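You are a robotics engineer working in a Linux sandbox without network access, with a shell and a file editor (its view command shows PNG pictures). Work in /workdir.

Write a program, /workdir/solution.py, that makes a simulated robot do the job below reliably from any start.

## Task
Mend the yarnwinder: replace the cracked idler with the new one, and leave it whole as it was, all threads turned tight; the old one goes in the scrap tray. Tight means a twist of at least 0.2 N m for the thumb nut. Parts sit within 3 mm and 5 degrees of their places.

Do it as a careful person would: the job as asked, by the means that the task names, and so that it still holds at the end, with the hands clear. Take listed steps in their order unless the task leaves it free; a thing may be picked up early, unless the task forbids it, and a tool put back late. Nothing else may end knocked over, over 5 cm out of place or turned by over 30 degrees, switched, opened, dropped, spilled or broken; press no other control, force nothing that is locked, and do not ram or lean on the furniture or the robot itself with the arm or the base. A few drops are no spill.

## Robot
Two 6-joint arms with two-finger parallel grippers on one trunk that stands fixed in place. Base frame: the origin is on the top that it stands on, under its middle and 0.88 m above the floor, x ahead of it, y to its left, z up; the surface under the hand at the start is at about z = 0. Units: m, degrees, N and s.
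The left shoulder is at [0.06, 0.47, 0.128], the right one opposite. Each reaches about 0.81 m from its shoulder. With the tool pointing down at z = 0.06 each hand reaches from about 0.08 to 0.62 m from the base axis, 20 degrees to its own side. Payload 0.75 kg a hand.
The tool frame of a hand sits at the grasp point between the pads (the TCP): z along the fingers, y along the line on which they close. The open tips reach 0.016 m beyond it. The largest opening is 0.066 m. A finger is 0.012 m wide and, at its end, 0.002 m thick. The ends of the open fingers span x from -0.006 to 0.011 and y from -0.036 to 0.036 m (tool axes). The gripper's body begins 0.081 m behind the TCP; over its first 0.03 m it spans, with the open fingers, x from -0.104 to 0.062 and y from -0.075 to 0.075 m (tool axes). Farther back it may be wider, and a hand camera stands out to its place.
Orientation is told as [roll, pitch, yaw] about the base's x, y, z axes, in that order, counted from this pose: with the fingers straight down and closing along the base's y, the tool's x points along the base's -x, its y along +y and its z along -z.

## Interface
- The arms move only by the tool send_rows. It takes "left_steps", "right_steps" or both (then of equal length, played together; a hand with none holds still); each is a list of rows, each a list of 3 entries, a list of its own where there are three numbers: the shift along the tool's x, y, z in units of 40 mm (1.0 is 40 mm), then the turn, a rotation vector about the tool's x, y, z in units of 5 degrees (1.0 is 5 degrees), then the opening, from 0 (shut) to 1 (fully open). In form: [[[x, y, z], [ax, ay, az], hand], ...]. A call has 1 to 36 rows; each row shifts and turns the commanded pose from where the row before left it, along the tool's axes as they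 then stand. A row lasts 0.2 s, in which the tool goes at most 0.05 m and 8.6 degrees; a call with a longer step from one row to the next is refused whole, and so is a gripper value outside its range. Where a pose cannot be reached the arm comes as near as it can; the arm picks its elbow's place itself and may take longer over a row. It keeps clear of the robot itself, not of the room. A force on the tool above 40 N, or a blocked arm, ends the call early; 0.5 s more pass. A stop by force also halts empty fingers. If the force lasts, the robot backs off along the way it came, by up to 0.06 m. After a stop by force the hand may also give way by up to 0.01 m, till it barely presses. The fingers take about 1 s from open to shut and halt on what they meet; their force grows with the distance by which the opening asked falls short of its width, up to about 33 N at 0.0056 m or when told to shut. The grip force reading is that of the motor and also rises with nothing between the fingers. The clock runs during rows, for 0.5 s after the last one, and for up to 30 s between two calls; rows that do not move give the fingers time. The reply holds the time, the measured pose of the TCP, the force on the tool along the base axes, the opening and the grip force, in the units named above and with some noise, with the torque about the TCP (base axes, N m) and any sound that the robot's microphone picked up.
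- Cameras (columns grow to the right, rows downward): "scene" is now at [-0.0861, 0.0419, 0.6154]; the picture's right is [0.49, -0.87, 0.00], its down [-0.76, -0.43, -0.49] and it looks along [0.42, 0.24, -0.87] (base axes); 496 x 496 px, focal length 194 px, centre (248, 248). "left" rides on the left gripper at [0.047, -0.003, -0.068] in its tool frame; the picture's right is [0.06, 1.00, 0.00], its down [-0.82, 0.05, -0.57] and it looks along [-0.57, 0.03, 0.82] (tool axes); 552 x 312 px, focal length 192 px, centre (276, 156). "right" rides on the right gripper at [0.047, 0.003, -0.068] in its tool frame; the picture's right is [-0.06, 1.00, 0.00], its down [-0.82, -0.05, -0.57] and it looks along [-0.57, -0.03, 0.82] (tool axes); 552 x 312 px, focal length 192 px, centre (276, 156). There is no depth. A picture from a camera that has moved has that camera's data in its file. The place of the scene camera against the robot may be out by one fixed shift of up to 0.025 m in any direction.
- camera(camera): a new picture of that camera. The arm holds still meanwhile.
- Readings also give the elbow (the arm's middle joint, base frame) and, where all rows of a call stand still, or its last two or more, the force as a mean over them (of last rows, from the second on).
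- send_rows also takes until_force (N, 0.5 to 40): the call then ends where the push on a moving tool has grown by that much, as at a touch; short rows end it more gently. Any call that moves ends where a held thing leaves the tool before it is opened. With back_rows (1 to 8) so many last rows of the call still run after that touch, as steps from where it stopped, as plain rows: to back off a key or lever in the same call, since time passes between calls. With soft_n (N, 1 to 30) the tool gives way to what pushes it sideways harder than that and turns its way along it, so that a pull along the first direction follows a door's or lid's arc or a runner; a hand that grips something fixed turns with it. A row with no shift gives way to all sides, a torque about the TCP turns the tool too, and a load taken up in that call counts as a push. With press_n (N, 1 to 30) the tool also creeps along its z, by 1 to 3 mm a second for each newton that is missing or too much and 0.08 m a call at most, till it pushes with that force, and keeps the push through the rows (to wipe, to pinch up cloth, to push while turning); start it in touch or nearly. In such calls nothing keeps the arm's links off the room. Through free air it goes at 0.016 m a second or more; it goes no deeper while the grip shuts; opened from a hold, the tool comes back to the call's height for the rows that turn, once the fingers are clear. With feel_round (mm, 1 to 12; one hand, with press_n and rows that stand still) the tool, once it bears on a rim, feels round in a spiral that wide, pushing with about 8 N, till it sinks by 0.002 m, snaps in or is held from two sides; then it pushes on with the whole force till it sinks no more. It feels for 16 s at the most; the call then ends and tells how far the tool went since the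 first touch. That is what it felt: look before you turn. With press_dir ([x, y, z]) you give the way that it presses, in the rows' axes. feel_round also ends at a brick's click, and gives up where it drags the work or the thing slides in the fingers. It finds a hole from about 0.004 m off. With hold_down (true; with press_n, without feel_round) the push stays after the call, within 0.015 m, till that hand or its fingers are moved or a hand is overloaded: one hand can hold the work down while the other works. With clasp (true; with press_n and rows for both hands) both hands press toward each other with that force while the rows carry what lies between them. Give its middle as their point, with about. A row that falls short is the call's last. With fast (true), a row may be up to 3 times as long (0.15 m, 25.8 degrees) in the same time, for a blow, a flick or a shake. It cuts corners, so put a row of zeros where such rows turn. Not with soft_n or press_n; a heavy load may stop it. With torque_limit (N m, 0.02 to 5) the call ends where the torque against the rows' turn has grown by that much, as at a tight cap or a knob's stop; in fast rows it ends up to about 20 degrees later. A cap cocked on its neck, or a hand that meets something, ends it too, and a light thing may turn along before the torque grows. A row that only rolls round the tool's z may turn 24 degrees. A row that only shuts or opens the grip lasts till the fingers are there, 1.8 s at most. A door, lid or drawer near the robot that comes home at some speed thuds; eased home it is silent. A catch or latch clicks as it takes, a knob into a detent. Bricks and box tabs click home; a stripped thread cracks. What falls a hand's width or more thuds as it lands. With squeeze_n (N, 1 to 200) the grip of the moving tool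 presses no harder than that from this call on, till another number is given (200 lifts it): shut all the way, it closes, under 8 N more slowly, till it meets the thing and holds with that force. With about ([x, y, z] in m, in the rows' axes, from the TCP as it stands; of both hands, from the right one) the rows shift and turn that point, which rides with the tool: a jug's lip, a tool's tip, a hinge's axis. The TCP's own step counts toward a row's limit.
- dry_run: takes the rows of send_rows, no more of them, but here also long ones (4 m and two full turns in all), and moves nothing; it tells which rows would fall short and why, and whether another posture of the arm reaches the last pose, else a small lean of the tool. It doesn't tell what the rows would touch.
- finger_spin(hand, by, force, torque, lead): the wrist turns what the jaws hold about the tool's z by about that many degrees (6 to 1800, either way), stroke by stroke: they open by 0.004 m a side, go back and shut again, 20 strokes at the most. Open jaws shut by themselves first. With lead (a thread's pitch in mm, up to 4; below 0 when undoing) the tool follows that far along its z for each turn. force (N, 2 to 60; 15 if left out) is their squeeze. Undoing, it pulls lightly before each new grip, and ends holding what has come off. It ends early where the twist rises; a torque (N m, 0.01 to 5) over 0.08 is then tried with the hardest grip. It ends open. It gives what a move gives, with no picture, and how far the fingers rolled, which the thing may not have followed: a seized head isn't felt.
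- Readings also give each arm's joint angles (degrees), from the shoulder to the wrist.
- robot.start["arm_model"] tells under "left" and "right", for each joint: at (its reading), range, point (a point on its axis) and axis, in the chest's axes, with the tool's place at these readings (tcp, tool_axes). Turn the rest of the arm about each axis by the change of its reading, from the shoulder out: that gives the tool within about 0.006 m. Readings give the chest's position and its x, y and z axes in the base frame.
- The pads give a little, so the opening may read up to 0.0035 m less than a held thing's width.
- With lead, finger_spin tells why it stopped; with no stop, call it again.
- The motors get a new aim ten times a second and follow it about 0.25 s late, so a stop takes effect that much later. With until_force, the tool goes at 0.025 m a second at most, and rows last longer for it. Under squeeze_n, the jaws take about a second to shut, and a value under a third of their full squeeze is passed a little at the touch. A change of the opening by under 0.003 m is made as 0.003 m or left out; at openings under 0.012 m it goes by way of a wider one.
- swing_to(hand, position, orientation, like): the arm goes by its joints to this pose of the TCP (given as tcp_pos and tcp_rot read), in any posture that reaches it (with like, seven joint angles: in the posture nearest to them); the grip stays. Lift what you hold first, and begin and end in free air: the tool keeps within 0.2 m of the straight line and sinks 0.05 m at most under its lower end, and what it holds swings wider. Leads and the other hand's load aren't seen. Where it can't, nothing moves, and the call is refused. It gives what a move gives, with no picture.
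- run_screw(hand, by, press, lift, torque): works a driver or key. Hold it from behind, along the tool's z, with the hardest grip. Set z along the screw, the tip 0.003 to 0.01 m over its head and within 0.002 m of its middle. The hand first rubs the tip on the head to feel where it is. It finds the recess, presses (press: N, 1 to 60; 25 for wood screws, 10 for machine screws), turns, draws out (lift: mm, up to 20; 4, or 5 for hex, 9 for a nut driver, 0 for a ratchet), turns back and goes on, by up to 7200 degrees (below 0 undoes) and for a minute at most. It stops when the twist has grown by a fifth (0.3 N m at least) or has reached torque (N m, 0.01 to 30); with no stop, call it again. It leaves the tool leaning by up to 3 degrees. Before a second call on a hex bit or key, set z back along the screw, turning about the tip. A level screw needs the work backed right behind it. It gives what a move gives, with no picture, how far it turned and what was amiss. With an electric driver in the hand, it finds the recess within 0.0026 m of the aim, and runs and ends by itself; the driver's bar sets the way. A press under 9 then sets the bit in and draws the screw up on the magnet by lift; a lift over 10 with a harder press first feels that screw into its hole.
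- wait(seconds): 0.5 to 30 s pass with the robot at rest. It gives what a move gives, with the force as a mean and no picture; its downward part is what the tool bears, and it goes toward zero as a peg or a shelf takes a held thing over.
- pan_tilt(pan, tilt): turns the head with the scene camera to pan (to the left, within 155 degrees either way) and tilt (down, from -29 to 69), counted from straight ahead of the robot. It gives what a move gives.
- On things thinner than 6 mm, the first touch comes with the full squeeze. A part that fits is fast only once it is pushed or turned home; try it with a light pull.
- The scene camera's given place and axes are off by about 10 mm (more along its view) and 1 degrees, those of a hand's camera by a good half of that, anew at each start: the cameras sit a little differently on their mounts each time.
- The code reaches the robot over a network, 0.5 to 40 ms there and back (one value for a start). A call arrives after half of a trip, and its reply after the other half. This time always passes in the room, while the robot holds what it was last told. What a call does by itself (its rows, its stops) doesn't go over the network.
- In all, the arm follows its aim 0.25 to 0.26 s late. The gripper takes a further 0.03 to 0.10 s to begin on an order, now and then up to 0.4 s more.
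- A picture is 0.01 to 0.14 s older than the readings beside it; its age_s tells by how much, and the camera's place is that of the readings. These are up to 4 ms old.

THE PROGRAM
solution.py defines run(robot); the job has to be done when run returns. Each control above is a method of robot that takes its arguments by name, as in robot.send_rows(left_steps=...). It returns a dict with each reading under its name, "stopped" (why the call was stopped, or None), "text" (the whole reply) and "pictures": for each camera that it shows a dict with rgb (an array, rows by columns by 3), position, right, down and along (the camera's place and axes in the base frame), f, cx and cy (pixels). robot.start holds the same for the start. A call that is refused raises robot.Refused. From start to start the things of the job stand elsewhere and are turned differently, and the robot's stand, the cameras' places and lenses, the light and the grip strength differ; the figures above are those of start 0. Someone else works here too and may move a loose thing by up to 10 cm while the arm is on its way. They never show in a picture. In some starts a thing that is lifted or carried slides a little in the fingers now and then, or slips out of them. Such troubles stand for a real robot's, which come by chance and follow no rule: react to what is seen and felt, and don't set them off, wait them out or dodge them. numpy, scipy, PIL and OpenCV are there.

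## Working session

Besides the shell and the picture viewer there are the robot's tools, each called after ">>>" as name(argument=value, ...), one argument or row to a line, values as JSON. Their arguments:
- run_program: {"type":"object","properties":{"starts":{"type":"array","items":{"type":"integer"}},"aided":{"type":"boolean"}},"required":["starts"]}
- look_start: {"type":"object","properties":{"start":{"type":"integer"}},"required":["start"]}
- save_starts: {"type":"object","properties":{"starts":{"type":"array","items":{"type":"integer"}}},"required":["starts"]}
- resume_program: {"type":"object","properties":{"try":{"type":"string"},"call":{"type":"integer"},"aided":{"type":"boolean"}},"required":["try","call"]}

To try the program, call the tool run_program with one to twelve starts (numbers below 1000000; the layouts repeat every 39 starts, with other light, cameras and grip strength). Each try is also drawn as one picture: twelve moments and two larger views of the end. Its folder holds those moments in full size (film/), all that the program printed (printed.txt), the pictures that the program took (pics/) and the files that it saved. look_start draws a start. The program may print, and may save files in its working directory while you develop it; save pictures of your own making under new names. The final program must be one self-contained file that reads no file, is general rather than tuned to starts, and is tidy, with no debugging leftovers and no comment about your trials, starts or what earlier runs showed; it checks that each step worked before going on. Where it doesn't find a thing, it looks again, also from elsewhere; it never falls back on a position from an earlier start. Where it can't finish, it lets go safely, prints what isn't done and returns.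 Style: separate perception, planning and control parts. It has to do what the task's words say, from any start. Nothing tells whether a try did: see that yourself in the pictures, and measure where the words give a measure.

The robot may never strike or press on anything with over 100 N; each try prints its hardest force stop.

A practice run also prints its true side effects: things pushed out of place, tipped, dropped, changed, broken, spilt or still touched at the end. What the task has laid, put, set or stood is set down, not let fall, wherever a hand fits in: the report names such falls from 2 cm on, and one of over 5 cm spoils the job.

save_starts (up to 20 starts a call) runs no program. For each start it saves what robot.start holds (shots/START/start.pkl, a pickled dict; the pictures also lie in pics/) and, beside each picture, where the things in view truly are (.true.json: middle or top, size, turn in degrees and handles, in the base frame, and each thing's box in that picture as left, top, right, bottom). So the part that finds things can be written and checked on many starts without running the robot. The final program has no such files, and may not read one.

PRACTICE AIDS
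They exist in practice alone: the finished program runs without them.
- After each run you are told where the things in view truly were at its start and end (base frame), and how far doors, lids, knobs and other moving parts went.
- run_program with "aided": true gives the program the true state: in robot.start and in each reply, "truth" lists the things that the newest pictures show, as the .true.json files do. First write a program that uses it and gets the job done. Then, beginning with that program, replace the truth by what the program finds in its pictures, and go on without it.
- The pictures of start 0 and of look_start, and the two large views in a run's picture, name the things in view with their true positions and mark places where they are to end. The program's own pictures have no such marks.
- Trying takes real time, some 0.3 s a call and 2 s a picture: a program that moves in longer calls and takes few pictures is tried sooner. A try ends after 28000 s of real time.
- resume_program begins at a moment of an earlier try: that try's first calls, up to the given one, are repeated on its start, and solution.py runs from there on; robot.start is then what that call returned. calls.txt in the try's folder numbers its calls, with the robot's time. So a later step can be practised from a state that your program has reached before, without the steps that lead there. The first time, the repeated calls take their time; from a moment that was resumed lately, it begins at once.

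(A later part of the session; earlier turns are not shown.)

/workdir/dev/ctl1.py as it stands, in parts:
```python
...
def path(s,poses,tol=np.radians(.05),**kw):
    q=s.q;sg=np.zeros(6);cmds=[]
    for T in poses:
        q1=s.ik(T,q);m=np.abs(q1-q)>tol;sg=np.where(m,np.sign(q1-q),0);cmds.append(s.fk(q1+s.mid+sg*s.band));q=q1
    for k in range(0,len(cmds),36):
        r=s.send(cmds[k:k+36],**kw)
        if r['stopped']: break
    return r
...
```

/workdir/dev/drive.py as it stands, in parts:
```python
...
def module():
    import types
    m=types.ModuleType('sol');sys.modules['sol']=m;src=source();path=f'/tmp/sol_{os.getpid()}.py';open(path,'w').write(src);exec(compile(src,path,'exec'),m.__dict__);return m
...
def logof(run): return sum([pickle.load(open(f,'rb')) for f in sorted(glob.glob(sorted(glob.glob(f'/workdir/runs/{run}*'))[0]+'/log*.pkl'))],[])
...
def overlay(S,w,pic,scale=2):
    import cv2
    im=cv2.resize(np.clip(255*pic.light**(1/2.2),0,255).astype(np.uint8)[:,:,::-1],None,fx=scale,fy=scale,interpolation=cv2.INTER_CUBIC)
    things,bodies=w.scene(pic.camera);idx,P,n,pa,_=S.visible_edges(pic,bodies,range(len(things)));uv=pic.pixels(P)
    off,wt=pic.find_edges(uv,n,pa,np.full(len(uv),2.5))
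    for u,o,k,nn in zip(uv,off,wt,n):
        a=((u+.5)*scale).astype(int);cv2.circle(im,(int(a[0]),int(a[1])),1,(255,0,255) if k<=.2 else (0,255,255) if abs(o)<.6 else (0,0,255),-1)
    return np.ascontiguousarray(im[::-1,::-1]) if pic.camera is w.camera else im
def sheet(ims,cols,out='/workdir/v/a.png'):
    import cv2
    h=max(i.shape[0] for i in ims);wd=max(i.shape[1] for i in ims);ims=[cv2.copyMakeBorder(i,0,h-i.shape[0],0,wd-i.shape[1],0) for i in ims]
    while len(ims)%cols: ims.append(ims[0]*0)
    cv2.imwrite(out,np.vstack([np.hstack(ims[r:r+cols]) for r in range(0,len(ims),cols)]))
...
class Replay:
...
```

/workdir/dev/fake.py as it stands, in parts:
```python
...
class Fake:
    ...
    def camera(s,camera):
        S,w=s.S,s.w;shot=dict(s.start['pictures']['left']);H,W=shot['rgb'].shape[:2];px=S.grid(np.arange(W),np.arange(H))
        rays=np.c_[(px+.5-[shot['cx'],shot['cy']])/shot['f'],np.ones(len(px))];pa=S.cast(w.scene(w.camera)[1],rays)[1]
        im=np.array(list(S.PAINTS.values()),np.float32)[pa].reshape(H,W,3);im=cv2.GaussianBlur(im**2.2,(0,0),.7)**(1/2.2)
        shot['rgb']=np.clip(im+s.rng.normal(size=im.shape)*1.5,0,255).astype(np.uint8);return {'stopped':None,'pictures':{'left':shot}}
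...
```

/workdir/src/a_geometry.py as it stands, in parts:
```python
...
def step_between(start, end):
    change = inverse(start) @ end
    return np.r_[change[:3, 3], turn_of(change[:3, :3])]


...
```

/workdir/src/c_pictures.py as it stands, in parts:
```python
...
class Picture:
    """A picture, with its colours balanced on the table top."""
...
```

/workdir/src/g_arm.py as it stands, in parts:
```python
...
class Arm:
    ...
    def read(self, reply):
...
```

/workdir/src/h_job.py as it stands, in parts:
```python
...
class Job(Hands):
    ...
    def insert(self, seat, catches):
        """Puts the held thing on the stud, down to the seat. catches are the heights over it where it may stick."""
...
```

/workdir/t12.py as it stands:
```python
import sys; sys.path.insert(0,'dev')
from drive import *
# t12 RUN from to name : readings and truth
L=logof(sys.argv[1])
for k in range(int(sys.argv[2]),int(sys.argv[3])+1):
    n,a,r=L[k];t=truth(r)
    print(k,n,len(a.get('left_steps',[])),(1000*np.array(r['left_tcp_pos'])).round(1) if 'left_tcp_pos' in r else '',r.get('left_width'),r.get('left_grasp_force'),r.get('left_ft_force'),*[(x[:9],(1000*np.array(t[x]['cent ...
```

```bash
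cd /workdir && sed -n 1,60p runs/038_start70/trace.txt | cut -c1-190; python3 t12.py 038_start70 20 50 "thumb nut" | cut -c1-200
```

```text
[0] STEP survey clock 0.0 real 0 yarbas[182,103,59]y-47t0 newidl[260,282,8]y-124t0 whecov[171,115,51]y-47t0 thunut[174,111,62]y-47t0 wincra[121,168,87]y-47t1 wincon[206,77,99]y-47t0 scrtra[3
[1]   route to [130.9 139.1 271.  -48.    0. ] z 271 rows 1
[3]   look base NO bas75/131 cov60/84 cra6/48 con5/40 nut2/14 old0/0 han47/155 ag [] d [0. 0. 0. 0.] tcp [-59.8   0.8 268.5   0.1   0.5] nut 55.00 crank 0.0
[3]   look base OK bas93/101 cov65/65 cra36/36 con37/40 nut16/16 old0/0 han46/155 ag [0.85] d [-3.2 -1.8 13.8  0.3] tcp [-33.6  -8.1 253.9  -0.2   1.3] nut 55.00 crank 0.2
[5]   look base OK bas76/96 cov95/95 cra18/32 con15/18 nut18/18 old4/4 han42/150 ag [0.76] d [ 8.6  1.5 -0.3 -0.4] tcp [-45.7   2.3 221.1  40.2   1.8] nut 54.99 crank -0.0
[7]   look base OK bas19/89 cov58/59 cra22/40 con13/29 nut17/17 old0/0 han44/155 ag [0.79] d [ 2.5  6.5 -0.7 -0.4] tcp [-37.2  -4.3 225.  -39.5   1.7] nut 54.98 crank -0.1
[9]   look base OK bas131/164 cov72/72 cra31/34 con36/38 nut14/16 old0/0 han52/168 ag [0.78] d [-0.7 -0.6 -0.6 -0.1] tcp [-109.7    1.8  268.5   -0.1    0.2] nut 54.97 crank 0.0
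[9]   route to [335.1 306.  180.  -58.1   0. ] z 268 268 268 268 213 rows 20 8
[12]   look tray OK tra56/56 han52/167 ag [0.68] d [12.5  7.1 -0.5 -2.1] tcp [  10.7   10.9  176.1 -140.     0.8]
[12]   route to [225.7 271.4 180.  -22.3   0. ] z 180 180 180 rows 16
[14]   look new idler NO new11/81 han48/163 ag [] d [0. 0. 0. 0.] tcp [-29.7  11.3 179.5 -22.3   0.2]
[14]   look new idler OK new84/84 han48/164 ag [0.74] d [ 0.1  0.5  0.  -0. ] tcp [-18.7  -3.2 179.4 -22.3   0.2]
[14] STEP remove_nut clock None real 149 yarbas[182,103,59]y-47t0 newidl[260,282,8]y-124t0 whecov[171,115,51]y-47t0 thunut[174,111,62]y-47t0 wincra[121,168,87]y-47t1 wincon[206,77,99]y-47t0 
[14]   route to [156.  112.5 176.  -47.5   0. ] z 179 179 179 rows 14
[16]   look base OK bas85/97 cov64/64 cra7/7 con39/46 nut26/26 old0/0 han51/168 ag [0.82] d [-0.9 -1.3 -0.1  0.7] tcp [  0.8   0.9 170.1  -0.7   1.4] nut 54.97 crank 0.0
[17]   route to [154.3 114.2 101.  -47.1   0. ] z 158 rows 6
[19]   look base OK bas56/76 cov64/68 cra9/9 con44/64 nut55/56 old0/0 han7/161 ag [0.76] d [-2.   1.6 -0.4  0.6] tcp [ 1.1 -1.8 98.8 -0.3  0.6] nut 54.99 crank -0.1
[21]   settle [ 0.3  0.1  0.2 -0.1  0.1 -0. ] droop [-0.  -0.9 -0.4  0.   0.  -0. ]
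[23]   look base OK bas57/79 cov65/72 cra10/10 con29/47 nut55/64 old0/0 han5/161 ag [0.75] d [-0.4  0.4  0.1  0.1] tcp [ 0.9 -1.2 75.5 -0.1  0.2] nut 55.00 crank -0.2
[28]   settle [-0.2 -0.3  0.1  0.1 -0.1  0.2] droop [-0.  -1.1 -0.2 -0.  -0.  -0. ]
[34]   look base OK bas62/81 cov67/74 cra11/11 con38/50 nut64/66 old0/0 han8/163 ag [0.72] d [0.2 0.3 0.  0.2] tcp [ 0.3 -1.1 77.4 -1.2  0.2] nut 55.34 crank -0.2
[37]   settle [ 0.4 -0.2 -0.1 -0.   0.1  0.2] droop [-0.  -1.1 -0.2 -0.  -0.  -0. ]
[43]   look base OK bas59/82 cov69/74 cra11/11 con36/51 nut63/65 old0/0 han7/162 ag [0.76] d [-0.1 -0.1 -0.  -0. ] tcp [-0.6 -0.2 77.4 -0.9  0.1] nut 55.34 crank -0.2
[44]   settle [-0.   0.4 -1.1 -0.1 -0.1 -0.1] droop [-0.  -1.1 -0.2 -0.  -0.  -0. ]
[50]   look base OK bas51/80 cov67/73 cra11/11 con37/50 nut57/64 old0/0 han10/163 ag [0.79] d [ 0.4 -0.2 -0.1 -0.1] tcp [ 0.2  0.5 78.6 -0.7  0.1] nut 55.26 crank -0.2
[53]   settle [ 0.3 -0.2  0.3  0.1  0.  -0.2] droop [-0.  -1.1 -0.2 -0.  -0.  -0.1]
[59]   look base OK bas59/80 cov66/75 cra11/11 con33/51 nut65/66 old0/0 han7/163 ag [0.76] d [-0.6  0.1 -0.1  0.3] tcp [-0.3  0.  76.9 -0.9  0.1] nut 55.09 crank -0.2
[60]   settle [-0.1  0.5 -0.6 -0.1 -0.2 -0.1] droop [-0.  -1.1 -0.2 -0.  -0.  -0.1]
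[66]   look base OK bas56/81 cov67/73 cra11/11 con34/50 nut60/64 old0/0 han8/163 ag [0.77] d [ 0.4 -0.3  0.  -0.2] tcp [-0.3  0.7 77.6 -0.7  0.2] nut 55.15 crank -0.2
[67]   settle [-0.   0.2  0.2 -0.1  0.   0. ] droop [-0.  -1.1 -0.2 -0.  -0.  -0.2]
[73]   look base OK bas55/80 cov69/72 cra11/11 con36/51 nut57/65 old0/0 han4/162 ag [0.75] d [-0.2  0.1  0.  -0.1] tcp [ 0.3 -0.1 77.3 -0.9  0.1] nut 55.29 crank -0.2
[75]   settle [ 0.5 -0.2  0.3 -0.1  0.1  0.1] droop [-0.  -1.1 -0.2 -0.  -0.  -0.1]
[81]   look base OK bas59/82 cov70/75 cra11/11 con32/50 nut62/66 old0/0 han9/162 ag [0.74] d [-0.1  0.   0.   0.1] tcp [-0.8 -0.5 77.1 -1.   0.2] nut 55.34 crank -0.2
[84]   settle [ 0.5 -0.1  0.  -0.1  0.   0.3] droop [-0.  -1.1 -0.2 -0.  -0.1 -0.1]
[90]   look base OK bas60/82 cov70/73 cra11/11 con35/51 nut60/65 old0/0 han7/162 ag [0.76] d [ 0.1 -0.1  0.  -0.1] tcp [-0.7 -0.3 77.5 -0.8  0.1] nut 55.23 crank -0.2
[91]   settle [-0.4 -0.5 -1.   0.2 -0.2  0.2] droop [-0.  -1.1 -0.2 -0.  -0.1 -0.1]
[97]   look base OK bas60/81 cov67/74 cra11/11 con32/48 nut60/64 old0/0 han7/163 ag [0.76] d [0.1 0.2 0.1 0.1] tcp [ 0.3 -1.1 78.7 -0.7  0.5] nut 55.41 crank -0.2
[99]   settle [ 0.6  0.3  0.9 -0.1  0.3  0.1] droop [-0.  -1.1 -0.2 -0.  -0.1 -0.1]
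[105]   look base OK bas55/80 cov64/72 cra11/11 con36/51 nut61/66 old0/0 han9/163 ag [0.75] d [ 0.3  0.1 -0.  -0. ] tcp [-0.4  0.  77.3 -0.6  0.1] nut 55.34 crank -0.2
[107]   settle [-0.3 -0.5  0.4  0.1 -0.1  0. ] droop [-0.  -1.1 -0.2 -0.  -0.1 -0.1]
[113]   look base OK bas57/80 cov68/75 cra10/10 con30/50 nut64/66 old0/0 han7/162 ag [0.77] d [-0.5 -0.3 -0.1  0.1] tcp [ 0.4 -0.5 77.1 -0.6  0.4] nut 55.49 crank -0.2
[113]   settle [-0.4 -0.4 -0.6  0.1 -0.3  0.6] droop [-0.  -1.1 -0.2 -0.  -0.1 -0.1]
[119]   look base OK bas61/80 cov67/73 cra11/11 con32/52 nut64/67 old0/0 han8/161 ag [0.75] d [-0.1  0.2 -0.   0.2] tcp [ 0.1 -1.  77.7 -1.4  0.6] nut 55.56 crank -0.2
[122]   settle [-0.2 -0.1 -0.3  0.1  0.1 -0. ] droop [-0.  -1.1 -0.2 -0.  -0.1 -0.1]
[123] PRINT Stopped, because the nut does not come off. Not done: remove nut, park works, remove old idler, fit new idler, refit works, set crank, refit nut, scrap old idler, set crank yarba
[124]   push miss [ 1.1  2.1 -2. ] held z 
20 send_rows 1 [162.  117.2 107.9] 0.0361 0.0 [3.4, -16.5, 1.8] ('thumb nut', [174.0, 111.0, 62.0], -47.0)
21 send_rows 1 [163.4 117.3 108.5] 0.0361 0.1 [-0.4, -0.3, -6.0] ('thumb nut', [174.0, 111.0, 62.0], -47.0)
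22 send_rows 4 [163.5 115.5  86. ] 0.0361 0.3 [2.3, -3.6, 9.2] ('thumb nut', [174.0, 111.0, 62.0], -47.0)
23 camera 0  None None None ('thumb nut', [174.0, 111.0, 62.0], -47.0)
24 send_rows 1 [163.  116.1  86.2] 0.0361 0.1 [4.6, -15.8, -1.4] ('thumb nut', [174.0, 111.0, 62.0], -47.0)
25 send_rows 1 [162.8 116.8  86. ] 0.0361 0.1 [3.4, -15.2, -0.6] ('thumb nut', [174.0, 111.0, 62.0], -47.0)
26 send_rows 1 [162.7 117.5  86.1] 0.0361 0.0 [0.5, -4.9, -8.4] ('thumb nut', [174.0, 111.0, 62.0], -47.0)
27 send_rows 1 [163.3 115.7  87.8] 0.0361 0.1 [-1.5, 9.4, -3.0] ('thumb nut', [174.0, 111.0, 62.0], -47.0)
28 send_rows 1 [163.6 116.6  86.4] 0.0361 0.0 [2.7, -9.3, 3.8] ('thumb nut', [174.0, 111.0, 62.0], -47.0)
29 send_rows 1 [163.5 117.1  85.9] 0.0361 0.1 [-0.6, 4.7, -2.4] ('thumb nut', [174.0, 111.0, 62.0], -47.0)
30 send_rows 1 [163.4 117.   86. ] 0.0361 0.1 [-1.9, 5.3, -2.4] ('thumb nut', [174.0, 111.0, 62.0], -47.0)
31 send_rows 36 [163.6 116.3  87.9] 0.0 26.1 [-0.4, 3.3, -2.2] ('thumb nut', [174.0, 111.0, 62.0], -45.0)
32 send_rows 34 [163.2 116.2  88. ] 0.0361 0.0 [0.6, -2.0, 2.4] ('thumb nut', [174.0, 111.0, 62.0], -45.0)
33 send_rows 1 [163.4 116.2  88. ] 0.0361 0.2 [-0.5, -1.5, 1.2] ('thumb nut', [174.0, 111.0, 62.0], -45.0)
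34 camera 0  None None None ('thumb nut', [174.0, 111.0, 62.0], -45.0)
35 send_rows 1 [163.1 117.5  86. ] 0.0359 0.0 [-1.4, 0.2, 5.9] ('thumb nut', [174.0, 111.0, 62.0], -45.0)
36 send_rows 1 [164.  116.1  87.7] 0.0361 0.1 [-3.7, 9.8, -5.4] ('thumb nut', [174.0, 111.0, 62.0], -45.0)
37 send_rows 1 [163.6 117.2  87. ] 0.0361 0.0 [3.2, -10.3, 4.0] ('thumb nut', [174.0, 111.0, 62.0], -45.0)
38 send_rows 1 [163.3 118.   86. ] 0.0361 0.1 [0.4, 2.2, -3.4] ('thumb nut', [174.0, 111.0, 62.0], -45.0)
39 send_rows 1 [163.1 118.4  86.2] 0.0361 0.0 [-0.2, 1.5, -3.4] ('thumb nut', [174.0, 111.0, 62.0], -45.0)
40 send_rows 36 [163.8 117.2  87.8] 0.0 26.1 [1.0, -1.0, -2.6] ('thumb nut', [174.0, 111.0, 62.0], -44.0)
41 send_rows 34 [163.3 117.4  88. ] 0.0361 0.1 [1.0, -3.1, 0.1] ('thumb nut', [174.0, 111.0, 62.0], -44.0)
42 send_rows 1 [163.4 117.5  88. ] 0.0361 0.0 [0.9, -4.1, -0.8] ('thumb nut', [174.0, 111.0, 62.0], -44.0)
43 camera 0  None None None ('thumb nut', [174.0, 111.0, 62.0], -44.0)
44 send_rows 1 [164.2 117.4  88. ] 0.0361 0.1 [0.4, 2.3, 3.2] ('thumb nut', [174.0, 111.0, 62.0], -44.0)
45 send_rows 1 [163.9 117.7  87.8] 0.0361 0.0 [0.9, -2.5, -1.0] ('thumb nut', [174.0, 111.0, 62.0], -44.0)
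46 send_rows 1 [164.2 117.5  87.8] 0.0361 0.1 [2.1, -5.1, -0.8] ('thumb nut', [174.0, 111.0, 62.0], -44.0)
47 send_rows 36 [164.  117.6  88.5] 0.0 25.3 [1.9, -1.2, 0.2] ('thumb nut', [174.0, 111.0, 62.0], -44.0)
48 send_rows 34 [164.7 117.1  89.1] 0.0361 0.0 [-0.2, -1.0, 0.5] ('thumb nut', [174.0, 111.0, 62.0], -44.0)
49 send_rows 1 [164.6 117.   89.1] 0.0361 0.1 [0.3, -3.0, -0.1] ('thumb nut', [174.0, 111.0, 62.0], -44.0)
50 camera 0  None None None ('thumb nut', [174.0, 111.0, 62.0], -44.0)
```

```bash
cd /workdir && awk '/STEP refit_nut/,/STEP scrap/' runs/038_start64/trace.txt | cut -c1-200 | head -70; python3 t12.py 038_start64 292 362 "thumb nut" "yarnwinder base" | cut -c1-200
```

```text
[222] STEP refit_nut clock None real 1892 yarbas[153,120,59]y-94t0 newidl[154,131,35]y159t0 whecov[155,136,51]y-94t0 thunut[284,128,7]y66t0 wincra[159,208,87]y-92t0 wincon[151,84,99]y-85t0 scrtra[344,
[222]   route to [293.6 127.7 121.  -85.7   0. ] z 169 169 169 rows 13 5
[225]   look nut OK nut32/33 han148/153 ag [0.61] d [-0.5 -0.4  0.3 -0. ] tcp [ -0.4   0.9 116.1  -0.1   0.6]
[226]   route to [293.2 128.1  46.  -85.7   0. ] z 103 rows 6
[228]   look nut OK nut64/64 han143/152 ag [0.58] d [ 0.1  0.3 -0.1  0. ] tcp [-0.8 -1.1 44.2 -0.   0.4]
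[231]   settle [-0.4  0.9  0.4 -0.1 -0.   0.2] droop [-0.  -1.  -0.4  0.  -0.2  0. ]
[233]   look nut OK nut79/82 han151/152 ag [0.54] d [-0.4  0.2  0.2  0. ] tcp [ 0.6 -0.  20.3 -0.1  0.2]
[233]   settle [-0.6 -0.   0.7 -0.2 -0.1  0.1] droop [-0.  -1.  -0.4  0.  -0.2  0. ]
[236]   push miss [-1.1  0.6 -0.1] held z 11.2
[237]   load nut nut69/77 [ -0.4  -0.2 -20.3   0.2   0.4] w 26.8
[237]   route to [163.3 129.3 165.8 -93.9   0.4] z 34 94 153 rows 15
[239]   load nut nut54/73 [ -0.4  -0.  -20.3   0.2   0.5] w 26.8
[239]   look base OK bas54/68 cov58/60 cra9/9 con18/23 new0/0 han151/152 ag [0.76] d [-0.1 -0.4 -0.3 -0. ] tcp [  0.8   1.  169.   -0.4   1.2] crank 1.2
[239]   route to [163.  129.  116.7 -93.9   0.5] z 159 rows 5
[241]   load nut nut57/72 [ -0.3  -0.  -20.4   0.2   0.6] w 26.8
[241]   look base OK bas69/78 cov73/74 cra11/11 con39/57 new0/0 han151/152 ag [0.73] d [-0.   0.2  0.1 -0. ] tcp [  0.8   0.4 118.   -0.2   0.6] crank 1.2
[243]   load nut nut60/72 [ -0.3  -0.  -20.5   0.2   0.7] w 26.8
[243]   look base OK bas67/76 cov74/75 cra11/11 con24/40 new0/0 han151/152 ag [0.76] d [ 0.1  0.1 -0.3  0.1] tcp [ 0.5  0.  95.4 -0.1  0.5] crank 1.2
[245]   settle [ 0.2 -0.3 -0.3 -0.1 -0.3 -0.2] droop [-0.  -0.9 -0.3  0.  -0.2  0.1]
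[246]   push miss [ 0.1  0.4 -1.7] held z 62.2
[247]   push miss [ 0.1  0.4 -1.9] held z 62.2
[250]   look base OK bas90/98 cov83/83 cra13/13 con23/45 nut72/81 new0/0 han136/145 ag [0.72] d [-0.2  0.1 -0.4  0. ] tcp [ 0.2 -0.2 83.1 -0.1  0.9] nut 62.88 crank 1.2
[251]   look base OK bas89/97 cov87/87 cra13/13 con24/45 nut71/81 new0/0 han138/147 ag [0.71] d [-0.  0. -0.  0.] tcp [ 0.2 -0.2 83.1 -0.2  0.9] nut 62.97 crank 1.2
[253]   settle [-0.3 -0.1 -0.4  0.1 -0.  -0.3] droop [-0.  -0.9 -0.3 -0.  -0.2  0. ]
[259]   look base OK bas87/95 cov82/84 cra12/12 con22/45 nut75/80 new0/0 han138/147 ag [0.72] d [-0.  -0.2  0.  -0.2] tcp [ 0.6 -0.2 84.7  1.2  0.1] nut 62.09 crank 1.2
[262]   settle [ 0.  -0.1  0.2 -0.1  0.1  0.1] droop [-0.  -0.9 -0.3 -0.  -0.2 -0. ]
[268]   look base OK bas88/97 cov86/86 cra12/12 con24/44 nut71/79 new0/0 han137/146 ag [0.74] d [-0.2 -0.2 -0.  -0.2] tcp [ 0.4 -0.1 83.3  0.6  0.1] nut 60.74 crank 1.2
[271]   settle [-0.2  0.4 -0.1 -0.1 -0.   0.2] droop [-0.  -0.9 -0.3 -0.  -0.2 -0. ]
[277]   look base OK bas92/97 cov83/85 cra12/12 con23/42 nut70/78 new0/0 han135/145 ag [0.74] d [-0.2  0.2 -0.1  0.1] tcp [ 0.5  0.1 82.   0.4  0.2] nut 59.50 crank 1.2
[280]   settle [-0.2 -0.4 -0.9 -0.  -0.1  0.1] droop [-0.  -0.9 -0.3 -0.  -0.2 -0. ]
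[286]   look base OK bas87/96 cov81/83 cra12/12 con23/43 nut75/80 new0/0 han139/146 ag [0.75] d [-0.3 -0.4  0.2  0.1] tcp [ 0.5 -0.1 81.6  0.4  0.2] nut 58.54 crank 1.2
[287]   settle [ 0.  -0.2  0.3  0.   0.  -0.1] droop [-0.  -0.9 -0.3 -0.  -0.2 -0. ]
[293]   look base OK bas92/97 cov83/84 cra12/12 con19/38 nut75/79 new0/0 han138/146 ag [0.76] d [-0.6 -0.4 -0.1  0.1] tcp [ 0.5 -0.2 78.9  0.6  0.1] nut 57.24 crank 1.2
[294]   settle [ 0.1  0.2  1.  -0.  -0.1 -0.2] droop [-0.  -0.9 -0.3 -0.  -0.2 -0.1]
[300]   look base OK bas88/98 cov82/83 cra13/13 con20/37 nut66/78 new0/0 han140/147 ag [0.68] d [ 0.2  0.  -0.  -0.1] tcp [-0.5  0.6 77.5  1.1  0.2] nut 56.36 crank 1.3
[301]   settle [-0.2  0.2 -0.2 -0.  -0.2  0. ] droop [-0.  -0.9 -0.3 -0.  -0.2 -0.1]
[306]   look base OK bas89/99 cov84/85 cra13/13 con20/38 nut69/78 new0/0 han141/148 ag [0.69] d [ 0.2  0.1 -0.  -0. ] tcp [-0.3 -0.2 77.7  0.6  0.2] nut 56.34 crank 1.3
[306]   settle [ 0.3 -0.3 -0.4 -0.  -0.1 -0.6] droop [-0.  -0.9 -0.3 -0.  -0.2 -0.1]
[311]   look base OK bas89/97 cov84/87 cra16/16 con21/39 nut72/81 new0/0 han138/148 ag [0.71] d [ 3.3  0.4  0.1 -0.8] tcp [-3.6 -0.5 77.9  2.1  0.3] nut 56.63 crank 1.3
[312]   settle [ 0.3 -0.5 -0.  -0.2 -0.1 -0.4] droop [-0.  -0.8 -0.3 -0.  -0.2 -0.1]
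[317]   look base OK bas89/98 cov86/88 cra12/17 con21/38 nut69/81 new0/0 han138/146 ag [0.71] d [ 3.9  0.3  0.2 -0.3] tcp [-4.5 -0.6 77.7  1.2  0.1] nut 56.70 crank 1.3
[318]   settle [-0.6 -0.3  0.2  0.  -0.1 -0. ] droop [-0.  -0.8 -0.3 -0.  -0.2 -0.1]
[321] PRINT Beginning anew, because the arm was stopped: stopped in row 32 (left hand): the held thing left the tool; the commanded pose is now the measured one. yarbas[152,99,59]y-96t0 newidl[154,110
[322]   push miss [-2.7  1.2 -5.6] held z 
[322]   route to [165.2 124.4 177.7 -94.4   0.1] z 126 178 rows 6 6
[325]   look base OK bas75/97 cov77/77 cra17/17 con43/48 nut34/34 new0/0 han123/148 ag [0.8] d [14.6  0.9  0.3 -0.9] tcp [-14.6  -0.7 182.3   0.6   0.9] nut 56.66 crank 1.3
[326]   route to [165.  110.2 102.6 -95.2   0.1] z 182 125 rows 2 7
[329]   look base OK bas77/95 cov83/84 cra11/11 con29/50 nut58/59 new0/0 han132/144 ag [0.77] d [-0.1  0.1 -0.3 -0. ] tcp [  0.5  -0.7 105.2  -0.    0.5] nut 56.56 crank 1.3
[330]   settle [-0.8  0.1 -0.9 -0.1 -0.4 -0.1] droop [ 0.  -0.3 -0.3 -0.  -0.1 -0.1]
[332]   look base OK bas86/97 cov87/90 cra12/12 con26/43 nut68/79 new0/0 han138/149 ag [0.71] d [ 0.2  0.   0.  -0. ] tcp [ 0.5  0.6 78.2 -0.1  0.2] nut 56.50 crank 1.3
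[333]   settle [ 0.1  0.1  0.6 -0.1 -0.   0. ] droop [ 0.  -0.3 -0.2 -0.  -0.1 -0.1]
[338]   look base OK bas78/96 cov84/86 cra0/12 con3/40 nut10/79 new0/0 han140/148 ag [0.64] d [ 0.1  0.8 -0.  -1.5] tcp [ 0.1 -0.1 78.4  2.2  0.3] nut 56.42 crank 1.3
[341]   settle [-0.3  0.5 -0.6 -0.1 -0.2  0.2] droop [ 0.  -0.3 -0.2 -0.  -0.1 -0.1]
[346]   look base NO bas2/97 cov1/88 cra0/11 con0/42 nut14/79 new0/0 han118/147 ag [] d [0. 0. 0. 0.] tcp [ 0.9  0.9 79.1  0.2  0.5] nut 56.42 crank 1.3
[346] PRINT Beginning anew, because the base is not where it was. yarbas[158,74,59]y-99t0 newidl[160,85,35]y155t0 whecov[161,90,50]y-98t0 thunut[160,84,62]y30t0 wincra[171,162,87]y-97t1 wincon[153,39,
[347]   push miss [-1.1  0.2 -1.7] held z 
[347]   route to [166.3 109.9 177.4 -96.4   0.1] z 122 rows 6
[349]   look base OK bas74/97 cov65/68 cra9/27 con9/45 nut0/33 new0/0 han115/145 ag [0.65] d [ 0.4  8.7  0.1 -0.8] tcp [  0.5  -8.  178.9   0.8   0.6] nut 56.43 crank 1.3
[350]   route to [174.5 108.5 102.4 -97.2   0.1] z 180 125 rows 2 7
[353]   look base OK bas74/95 cov83/86 cra2/11 con4/50 nut5/62 new0/0 han137/147 ag [0.63] d [-1.3  0.7 -0.1  0. ] tcp [  1.5   0.2 102.    0.2   0.2] nut 56.64 crank 1.3
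[354]   settle [-0.3  0.3 -0.3 -0.1  0.   0. ] droop [-0.  -0.4 -0.1 -0.  -0.1 -0.1]
[356]   look base NO bas79/101 cov85/86 cra0/12 con4/40 nut6/79 new0/0 han140/147 ag [] d [0. 0. 0. 0.] tcp [ 0.1 -0.3 77.7  0.1  0.2] nut 56.64 crank 1.3
[356] PRINT Beginning anew, because the base is not where it was. yarbas[158,74,59]y-99t0 newidl[160,85,35]y155t0 whecov[161,90,50]y-98t0 thunut[160,84,62]y30t0 wincra[171,162,87]y-97t1 wincon[153,39,
[357]   push miss [-1.3 -0.  -0.2] held z 
[357]   route to [175.3 109.6 177.6 -97.2   0.1] z 120 rows 6
[359]   look base NO bas63/93 cov72/74 cra1/9 con5/51 nut0/30 new0/0 han124/150 ag [] d [0. 0. 0. 0.] tcp [ -0.5   0.6 177.7  -0.3   0.3] nut 56.64 crank 1.3
[359]   look base OK bas78/104 cov82/82 cra38/39 con31/47 nut33/34 new0/0 han125/151 ag [0.79] d [-8.2 -2.2  0.3 -3. ] tcp [-24.9   1.  177.4  -0.3   0.2] nut 56.13 crank 1.3
[360]   route to [171.9  85.3 102.1 -97.2   0.1] z 179 135 rows 3 7
[363]   look base OK bas81/97 cov87/87 cra13/13 con32/49 nut57/59 new0/0 han134/147 ag [0.77] d [ 0.3 -0.3 -0.1  0. ] tcp [ -1.2   0.2 102.5   0.2   0.2] nut 56.00 crank 1.3
[364]   settle [ 0.8  0.8  0.9 -0.  -0.1 -0.2] droop [ 0.  -0.3 -0.1 -0.  -0.1 -0.1]
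292 send_rows 1 [160.9 139.8  76.9] 0.0361 0.0 [0.2, -2.4, -0.8] ('thumb nut', [153.0, 132.0, 63.0], -40.0) ('yarnwinde', [153.0, 121.0, 59.0], -94.0)
293 camera 0  None None None ('thumb nut', [153.0, 132.0, 63.0], -40.0) ('yarnwinde', [153.0, 121.0, 59.0], -94.0)
294 send_rows 1 [161.4 140.4  75.2] 0.0361 0.1 [1.7, -11.5, 1.3] ('thumb nut', [153.0, 132.0, 63.0], -40.0) ('yarnwinde', [153.0, 121.0, 59.0], -94.0)
295 send_rows 1 [161.3 140.6  74.9] 0.0361 0.0 [0.7, -0.8, -2.5] ('thumb nut', [153.0, 132.0, 63.0], -40.0) ('yarnwinde', [153.0, 121.0, 59.0], -94.0)
296 send_rows 1 [161.2 140.6  74.9] 0.0361 0.1 [-0.1, -0.5, -2.7] ('thumb nut', [153.0, 132.0, 63.0], -40.0) ('yarnwinde', [153.0, 121.0, 59.0], -94.0)
297 send_rows 36 [161.1 140.2  75. ] 0.0263 33.0 [1.7, -4.7, -0.8] ('thumb nut', [153.0, 132.0, 62.0], 127.0) ('yarnwinde', [153.0, 121.0, 59.0], -94.0)
298 send_rows 27 [161.9 140.7  75.4] 0.0356 0.0 [-0.5, 4.7, -4.3] ('thumb nut', [153.0, 131.0, 62.0], 44.0) ('yarnwinde', [153.0, 121.0, 59.0], -94.0)
299 send_rows 1 [161.8 140.6  75.4] 0.0356 0.0 [1.8, -4.7, 0.7] ('thumb nut', [153.0, 131.0, 62.0], 44.0) ('yarnwinde', [153.0, 121.0, 59.0], -94.0)
300 camera 0  None None None ('thumb nut', [153.0, 131.0, 62.0], 44.0) ('yarnwinde', [153.0, 121.0, 59.0], -94.0)
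301 send_rows 1 [161.5 139.9  75.5] 0.0356 0.1 [-3.0, 11.7, -1.9] ('thumb nut', [153.0, 131.0, 62.0], 44.0) ('yarnwinde', [153.0, 121.0, 59.0], -94.0)
302 send_rows 1 [161.3 140.   75.4] 0.0356 0.1 [1.6, -5.9, 0.7] ('thumb nut', [153.0, 131.0, 62.0], 44.0) ('yarnwinde', [153.0, 121.0, 59.0], -94.0)
303 send_rows 1 [161.4 139.6  75.4] 0.0356 0.2 [3.3, -7.0, 1.0] ('thumb nut', [153.0, 131.0, 62.0], 44.0) ('yarnwinde', [153.0, 121.0, 59.0], -94.0)
304 send_rows 21 [161.1 140.3  75.5] 0.0359 0.1 [-1.0, 2.6, -2.4] ('thumb nut', [154.0, 131.0, 62.0], 44.0) ('yarnwinde', [153.0, 121.0, 59.0], -94.0)
305 send_rows 1 [161.1 140.2  75.6] 0.0359 0.1 [-1.5, 2.3, -1.7] ('thumb nut', [154.0, 131.0, 62.0], 44.0) ('yarnwinde', [153.0, 121.0, 59.0], -94.0)
306 camera 0  None None None ('thumb nut', [154.0, 131.0, 62.0], 44.0) ('yarnwinde', [153.0, 121.0, 59.0], -94.0)
307 send_rows 1 [161.  140.1  75.7] 0.0359 0.1 [0.8, -5.6, -0.6] ('thumb nut', [154.0, 131.0, 62.0], 44.0) ('yarnwinde', [153.0, 121.0, 59.0], -94.0)
308 send_rows 1 [160.9 140.   75.8] 0.0359 0.0 [0.0, -0.6, -2.6] ('thumb nut', [154.0, 131.0, 62.0], 44.0) ('yarnwinde', [153.0, 121.0, 59.0], -94.0)
309 send_rows 21 [161.3 140.4  75.8] 0.0359 0.0 [1.1, -3.0, 0.2] ('thumb nut', [154.0, 127.0, 62.0], 43.0) ('yarnwinde', [153.0, 117.0, 59.0], -95.0)
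310 send_rows 1 [161.3 140.2  75.8] 0.0359 0.0 [0.7, -1.8, -0.7] ('thumb nut', [154.0, 127.0, 62.0], 43.0) ('yarnwinde', [153.0, 117.0, 59.0], -95.0)
311 camera 0  None None None ('thumb nut', [154.0, 127.0, 62.0], 43.0) ('yarnwinde', [153.0, 117.0, 59.0], -95.0)
312 send_rows 1 [161.2 136.9  75.6] 0.0359 0.1 [-2.4, 13.8, -2.2] ('thumb nut', [154.0, 127.0, 62.0], 43.0) ('yarnwinde', [153.0, 117.0, 59.0], -95.0)
313 send_rows 1 [161.4 136.4  75.8] 0.0359 0.1 [2.4, -4.5, -0.4] ('thumb nut', [154.0, 127.0, 62.0], 43.0) ('yarnwinde', [153.0, 117.0, 59.0], -95.0)
314 send_rows 1 [161.1 136.   75.8] 0.0359 0.1 [-0.6, -0.3, -3.5] ('thumb nut', [154.0, 127.0, 62.0], 43.0) ('yarnwinde', [153.0, 117.0, 59.0], -95.0)
315 send_rows 35 [161.7 137.6  75.7] 0.0351 0.0 [0.2, 3.8, -2.9] ('thumb nut', [153.0, 123.0, 62.0], 42.0) ('yarnwinde', [152.0, 113.0, 59.0], -95.0)
316 send_rows 1 [161.2 137.3  75.8] 0.0351 0.0 [-0.6, 1.5, -1.1] ('thumb nut', [153.0, 123.0, 62.0], 42.0) ('yarnwinde', [152.0, 113.0, 59.0], -95.0)
317 camera 0  None None None ('thumb nut', [153.0, 123.0, 62.0], 42.0) ('yarnwinde', [152.0, 113.0, 59.0], -95.0)
318 send_rows 1 [161.3 132.2  75.5] 0.0351 0.0 [-3.9, 13.9, -2.9] ('thumb nut', [153.0, 123.0, 62.0], 42.0) ('yarnwinde', [152.0, 113.0, 59.0], -95.0)
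319 send_rows 1 [160.9 132.1  75.7] 0.0351 0.1 [0.3, -0.7, -1.4] ('thumb nut', [153.0, 123.0, 62.0], 42.0) ('yarnwinde', [152.0, 113.0, 59.0], -95.0)
320 send_rows 1 [161.  131.7  75.7] 0.0351 0.1 [-0.1, -2.9, -0.6] ('thumb nut', [153.0, 123.0, 62.0], 42.0) ('yarnwinde', [152.0, 113.0, 59.0], -95.0)
321 send_rows 35 [161.8 135.4  77.7] 0.0 23.8 [1.3, -0.1, 0.5] ('thumb nut', [153.0, 109.0, 62.0], 41.0) ('yarnwinde', [152.0, 99.0, 59.0], -96.0)
322 send_rows 4 [162.  132.2 113.1] 0.0359 0.2 [-0.5, 1.0, -9.5] ('thumb nut', [153.0, 109.0, 62.0], 41.0) ('yarnwinde', [152.0, 99.0, 59.0], -96.0)
323 send_rows 6 [162.8 131.  182. ] 0.0359 0.2 [-1.0, 0.1, -9.6] ('thumb nut', [153.0, 109.0, 62.0], 41.0) ('yarnwinde', [152.0, 99.0, 59.0], -96.0)
324 send_rows 6 [162.4 132.5 180.5] 0.0359 0.1 [2.7, -12.6, 3.3] ('thumb nut', [153.0, 109.0, 62.0], 41.0) ('yarnwinde', [152.0, 99.0, 59.0], -96.0)
325 camera 0  None None None ('thumb nut', [153.0, 109.0, 62.0], 41.0) ('yarnwinde', [152.0, 99.0, 59.0], -96.0)
326 send_rows 4 [162.4 132.7 180.4] 0.0359 0.0 [2.6, -12.4, 3.3] ('thumb nut', [153.0, 109.0, 62.0], 41.0) ('yarnwinde', [152.0, 99.0, 59.0], -96.0)
327 send_rows 2 [163.4 117.7 183.3] 0.0359 0.1 [-4.1, 14.5, -7.8] ('thumb nut', [153.0, 109.0, 62.0], 41.0) ('yarnwinde', [152.0, 99.0, 59.0], -96.0)
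328 send_rows 7 [160.8 117.8 103.1] 0.0359 0.0 [1.4, -2.7, 7.1] ('thumb nut', [153.0, 109.0, 62.0], 41.0) ('yarnwinde', [152.0, 99.0, 59.0], -96.0)
329 camera 0  None None None ('thumb nut', [153.0, 109.0, 62.0], 41.0) ('yarnwinde', [152.0, 99.0, 59.0], -96.0)
330 send_rows 1 [161.7 117.4  98.3] 0.0359 0.1 [0.5, -3.4, 7.2] ('thumb nut', [153.0, 109.0, 62.0], 41.0) ('yarnwinde', [152.0, 99.0, 59.0], -96.0)
331 send_rows 4 [161.9 117.5  76.1] 0.0359 0.0 [0.7, -2.9, 7.5] ('thumb nut', [153.0, 109.0, 62.0], 41.0) ('yarnwinde', [152.0, 99.0, 59.0], -96.0)
332 camera 0  None None None ('thumb nut', [153.0, 109.0, 62.0], 41.0) ('yarnwinde', [152.0, 99.0, 59.0], -96.0)
333 send_rows 1 [161.6 118.2  74.9] 0.0359 0.0 [2.7, -9.4, 2.2] ('thumb nut', [153.0, 109.0, 62.0], 41.0) ('yarnwinde', [152.0, 99.0, 59.0], -96.0)
334 send_rows 1 [161.3 118.2  75. ] 0.0359 0.2 [-0.1, 1.5, -2.4] ('thumb nut', [153.0, 109.0, 62.0], 41.0) ('yarnwinde', [152.0, 99.0, 59.0], -96.0)
335 send_rows 1 [161.8 118.1  75.1] 0.0359 0.0 [-0.7, 3.8, -2.6] ('thumb nut', [153.0, 109.0, 62.0], 41.0) ('yarnwinde', [152.0, 99.0, 59.0], -96.0)
336 send_rows 28 [161.7 117.9  76.2] 0.0359 0.1 [0.1, 4.5, -2.5] ('thumb nut', [153.0, 97.0, 62.0], 31.0) ('yarnwinde', [151.0, 86.0, 59.0], -98.0)
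337 send_rows 1 [162.  117.8  76.3] 0.0359 0.0 [-0.7, 3.9, -2.1] ('thumb nut', [153.0, 97.0, 62.0], 31.0) ('yarnwinde', [151.0, 86.0, 59.0], -98.0)
338 camera 0  None None None ('thumb nut', [153.0, 97.0, 62.0], 31.0) ('yarnwinde', [151.0, 86.0, 59.0], -98.0)
339 send_rows 1 [162.1 115.8  76.4] 0.0359 0.1 [-3.8, 13.0, -2.8] ('thumb nut', [153.0, 97.0, 62.0], 31.0) ('yarnwinde', [151.0, 86.0, 59.0], -98.0)
340 send_rows 1 [162.6 117.1  76.4] 0.0359 0.0 [4.3, -14.9, -1.4] ('thumb nut', [153.0, 97.0, 62.0], 31.0) ('yarnwinde', [151.0, 86.0, 59.0], -98.0)
341 send_rows 1 [162.7 117.6  75.9] 0.0359 0.0 [0.8, -2.9, 5.6] ('thumb nut', [153.0, 97.0, 62.0], 31.0) ('yarnwinde', [151.0, 86.0, 59.0], -98.0)
342 send_rows 1 [162.1 117.5  75.2] 0.0359 0.0 [-1.7, 2.6, -4.2] ('thumb nut', [153.0, 97.0, 62.0], 31.0) ('yarnwinde', [151.0, 86.0, 59.0], -98.0)
343 send_rows 1 [162.4 117.5  75.3] 0.0359 0.1 [0.9, -1.4, -3.0] ('thumb nut', [153.0, 97.0, 62.0], 31.0) ('yarnwinde', [151.0, 86.0, 59.0], -98.0)
344 send_rows 21 [162.5 117.   76.9] 0.0359 0.0 [-1.9, 4.4, -2.9] ('thumb nut', [160.0, 84.0, 62.0], 30.0) ('yarnwinde', [158.0, 74.0, 59.0], -99.0)
345 send_rows 1 [162.8 116.9  77. ] 0.0359 0.0 [-0.1, 1.9, -2.3] ('thumb nut', [160.0, 84.0, 62.0], 30.0) ('yarnwinde', [158.0, 74.0, 59.0], -99.0)
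346 camera 0  None None None ('thumb nut', [160.0, 84.0, 62.0], 30.0) ('yarnwinde', [158.0, 74.0, 59.0], -99.0)
347 send_rows 4 [163.1 115.7 108.6] 0.0359 0.2 [-0.1, 1.4, -9.9] ('thumb nut', [160.0, 84.0, 62.0], 30.0) ('yarnwinde', [158.0, 74.0, 59.0], -99.0)
348 send_rows 6 [163.  116.6 176.9] 0.0359 0.0 [-1.5, 0.6, -8.6] ('thumb nut', [160.0, 84.0, 62.0], 30.0) ('yarnwinde', [158.0, 74.0, 59.0], -99.0)
349 camera 0  None None None ('thumb nut', [160.0, 84.0, 62.0], 30.0) ('yarnwinde', [158.0, 74.0, 59.0], -99.0)
350 send_rows 4 [163.  116.4 177.9] 0.0359 0.2 [-0.3, 0.2, -8.4] ('thumb nut', [160.0, 84.0, 62.0], 30.0) ('yarnwinde', [158.0, 74.0, 59.0], -99.0)
351 send_rows 2 [171.  114.9 177.8] 0.0359 0.1 [-5.2, 15.2, -7.7] ('thumb nut', [160.0, 84.0, 62.0], 30.0) ('yarnwinde', [158.0, 74.0, 59.0], -99.0)
352 send_rows 7 [171.3 116.  100. ] 0.0359 0.1 [0.1, -2.8, 6.2] ('thumb nut', [160.0, 84.0, 62.0], 30.0) ('yarnwinde', [158.0, 74.0, 59.0], -99.0)
353 camera 0  None None None ('thumb nut', [160.0, 84.0, 62.0], 30.0) ('yarnwinde', [158.0, 74.0, 59.0], -99.0)
354 send_rows 1 [171.8 117.2  97.9] 0.0359 0.1 [4.9, -15.1, 1.2] ('thumb nut', [160.0, 84.0, 62.0], 30.0) ('yarnwinde', [158.0, 74.0, 59.0], -99.0)
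355 send_rows 4 [170.8 117.6  75.7] 0.0359 0.0 [1.2, -3.0, 7.2] ('thumb nut', [160.0, 84.0, 62.0], 30.0) ('yarnwinde', [158.0, 74.0, 59.0], -99.0)
356 camera 0  None None None ('thumb nut', [160.0, 84.0, 62.0], 30.0) ('yarnwinde', [158.0, 74.0, 59.0], -99.0)
357 send_rows 4 [170.8 116.2 105.9] 0.0359 0.0 [-1.0, 1.9, -9.6] ('thumb nut', [160.0, 84.0, 62.0], 30.0) ('yarnwinde', [158.0, 74.0, 59.0], -99.0)
358 send_rows 6 [172.3 117.6 175.7] 0.0359 0.1 [-1.2, 1.0, -9.4] ('thumb nut', [160.0, 84.0, 62.0], 30.0) ('yarnwinde', [158.0, 74.0, 59.0], -99.0)
359 camera 0  None None None ('thumb nut', [160.0, 84.0, 62.0], 30.0) ('yarnwinde', [158.0, 74.0, 59.0], -99.0)
360 send_rows 4 [173.  117.6 176.9] 0.0359 0.0 [1.1, -2.3, -6.1] ('thumb nut', [160.0, 84.0, 62.0], 30.0) ('yarnwinde', [158.0, 74.0, 59.0], -99.0)
361 send_rows 3 [168.6  93.1 176.3] 0.0359 0.2 [-3.3, 15.2, -7.4] ('thumb nut', [160.0, 84.0, 62.0], 30.0) ('yarnwinde', [158.0, 74.0, 59.0], -99.0)
362 send_rows 7 [167.9  94.3 100.6] 0.0359 0.1 [0.5, -3.4, 7.4] ('thumb nut', [160.0, 84.0, 62.0], 30.0) ('yarnwinde', [158.0, 74.0, 59.0], -99.0)
```

```bash
cd /workdir && cat > t19.py <<'EOF'
import sys; sys.path.insert(0,'dev')
from drive import *
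S=module();L=logof(sys.argv[1]);R=Replay(L);j=S.Job(R);w=j.world
pic=S.Picture(R.start['pictures']['left'],w.camera);ims=[overlay(S,w,pic,1.4)]
w.fit(pic,[w.hand],(25,16,12,8,5,3,2,2));print(w.hand.edges_found,w.hand.edges_sought,S.step_between(S.CAMERA_MOUNT,w.camera.local)*[1,1,1,57,57,57],R.start['pictures']['left']['f'])
ims.append(overlay(S,w,pic,1.4))
for k in (3,23):
    r=[x for n,a,x in L[:k] if 'left_width' in x][-1];j.arm.read(r)
    ims.append(overlay(S,w,S.Picture(L[k][2]['pictures']['left'],w.camera),1.4))
sheet(ims,2)
EOF
python3 t19.py 038_start70
```

```text
46 152 [-1.57  6.2  -9.72 -0.04  0.22  0.26] 192.2
```

View /workdir/v/a.png

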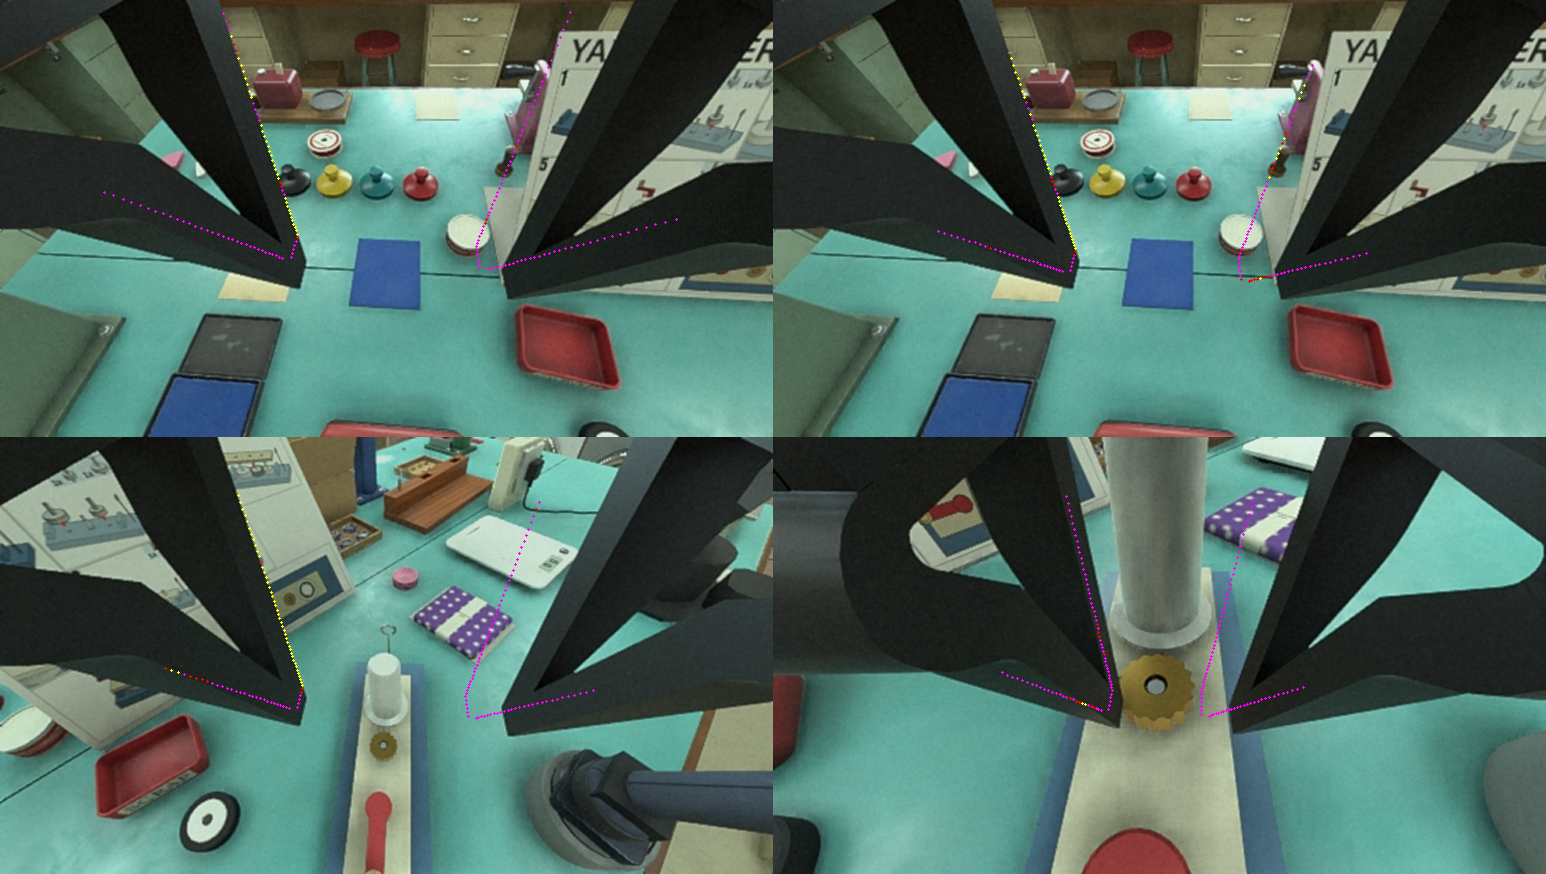

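>>> save_starts(
  starts=[70,100,101,102,103,104,105,106,107,108,109,110,111,112,113,114,115,116,117,118],
)

```text
shots/70: start.pkl, pics/000_scene.true.json, pics/000_right.true.json, pics/000_left.true.json
shots/100: start.pkl, pics/000_scene.true.json, pics/000_right.true.json, pics/000_left.true.json
shots/101: start.pkl, pics/000_scene.true.json, pics/000_right.true.json, pics/000_left.true.json
shots/102: start.pkl, pics/000_scene.true.json, pics/000_right.true.json, pics/000_left.true.json
shots/103: start.pkl, pics/000_scene.true.json, pics/000_right.true.json, pics/000_left.true.json
shots/104: start.pkl, pics/000_scene.true.json, pics/000_right.true.json, pics/000_left.true.json
shots/105: start.pkl, pics/000_scene.true.json, pics/000_right.true.json, pics/000_left.true.json
shots/106: start.pkl, pics/000_scene.true.json, pics/000_right.true.json, pics/000_left.true.json
shots/107: start.pkl, pics/000_scene.true.json, pics/000_right.true.json, pics/000_left.true.json
shots/108: start.pkl, pics/000_scene.true.json, pics/000_right.true.json, pics/000_left.true.json
shots/109: start.pkl, pics/000_scene.true.json, pics/000_right.true.json, pics/000_left.true.json
shots/110: start.pkl, pics/000_scene.true.json, pics/000_right.true.json, pics/000_left.true.json
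shots/111: start.pkl, pics/000_scene.true.json, pics/000_right.true.json, pics/000_left.true.json
shots/112: start.pkl, pics/000_scene.true.json, pics/000_right.true.json, pics/000_left.true.json
shots/113: start.pkl, pics/000_scene.true.json, pics/000_right.true.json, pics/000_left.true.json
shots/114: start.pkl, pics/000_scene.true.json, pics/000_right.true.json, pics/000_left.true.json
shots/115: start.pkl, pics/000_scene.true.json, pics/000_right.true.json, pics/000_left.true.json
shots/116: start.pkl, pics/000_scene.true.json, pics/000_right.true.json, pics/000_left.true.json
shots/117: start.pkl, pics/000_scene.true.json, pics/000_right.true.json, pics/000_left.true.json
shots/118: start.pkl, pics/000_scene.true.json, pics/000_right.true.json, pics/000_left.true.json
```

>>> save_starts(
  starts=[119,120,121,122,123,124,125,126,127,128,129,130,131,132,133,134,135,136,137,138],
)

```text
shots/119: start.pkl, pics/000_scene.true.json, pics/000_right.true.json, pics/000_left.true.json
shots/120: start.pkl, pics/000_scene.true.json, pics/000_right.true.json, pics/000_left.true.json
shots/121: start.pkl, pics/000_scene.true.json, pics/000_right.true.json, pics/000_left.true.json
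shots/122: start.pkl, pics/000_scene.true.json, pics/000_right.true.json, pics/000_left.true.json
shots/123: start.pkl, pics/000_scene.true.json, pics/000_right.true.json, pics/000_left.true.json
shots/124: start.pkl, pics/000_scene.true.json, pics/000_right.true.json, pics/000_left.true.json
shots/125: start.pkl, pics/000_scene.true.json, pics/000_right.true.json, pics/000_left.true.json
shots/126: start.pkl, pics/000_scene.true.json, pics/000_right.true.json, pics/000_left.true.json
shots/127: start.pkl, pics/000_scene.true.json, pics/000_right.true.json, pics/000_left.true.json
shots/128: start.pkl, pics/000_scene.true.json, pics/000_right.true.json, pics/000_left.true.json
shots/129: start.pkl, pics/000_scene.true.json, pics/000_right.true.json, pics/000_left.true.json
shots/130: start.pkl, pics/000_scene.true.json, pics/000_right.true.json, pics/000_left.true.json
shots/131: start.pkl, pics/000_scene.true.json, pics/000_right.true.json, pics/000_left.true.json
shots/132: start.pkl, pics/000_scene.true.json, pics/000_right.true.json, pics/000_left.true.json
shots/133: start.pkl, pics/000_scene.true.json, pics/000_right.true.json, pics/000_left.true.json
shots/134: start.pkl, pics/000_scene.true.json, pics/000_right.true.json, pics/000_left.true.json
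shots/135: start.pkl, pics/000_scene.true.json, pics/000_right.true.json, pics/000_left.true.json
shots/136: start.pkl, pics/000_scene.true.json, pics/000_right.true.json, pics/000_left.true.json
shots/137: start.pkl, pics/000_scene.true.json, pics/000_right.true.json, pics/000_left.true.json
shots/138: start.pkl, pics/000_scene.true.json, pics/000_right.true.json, pics/000_left.true.json
```

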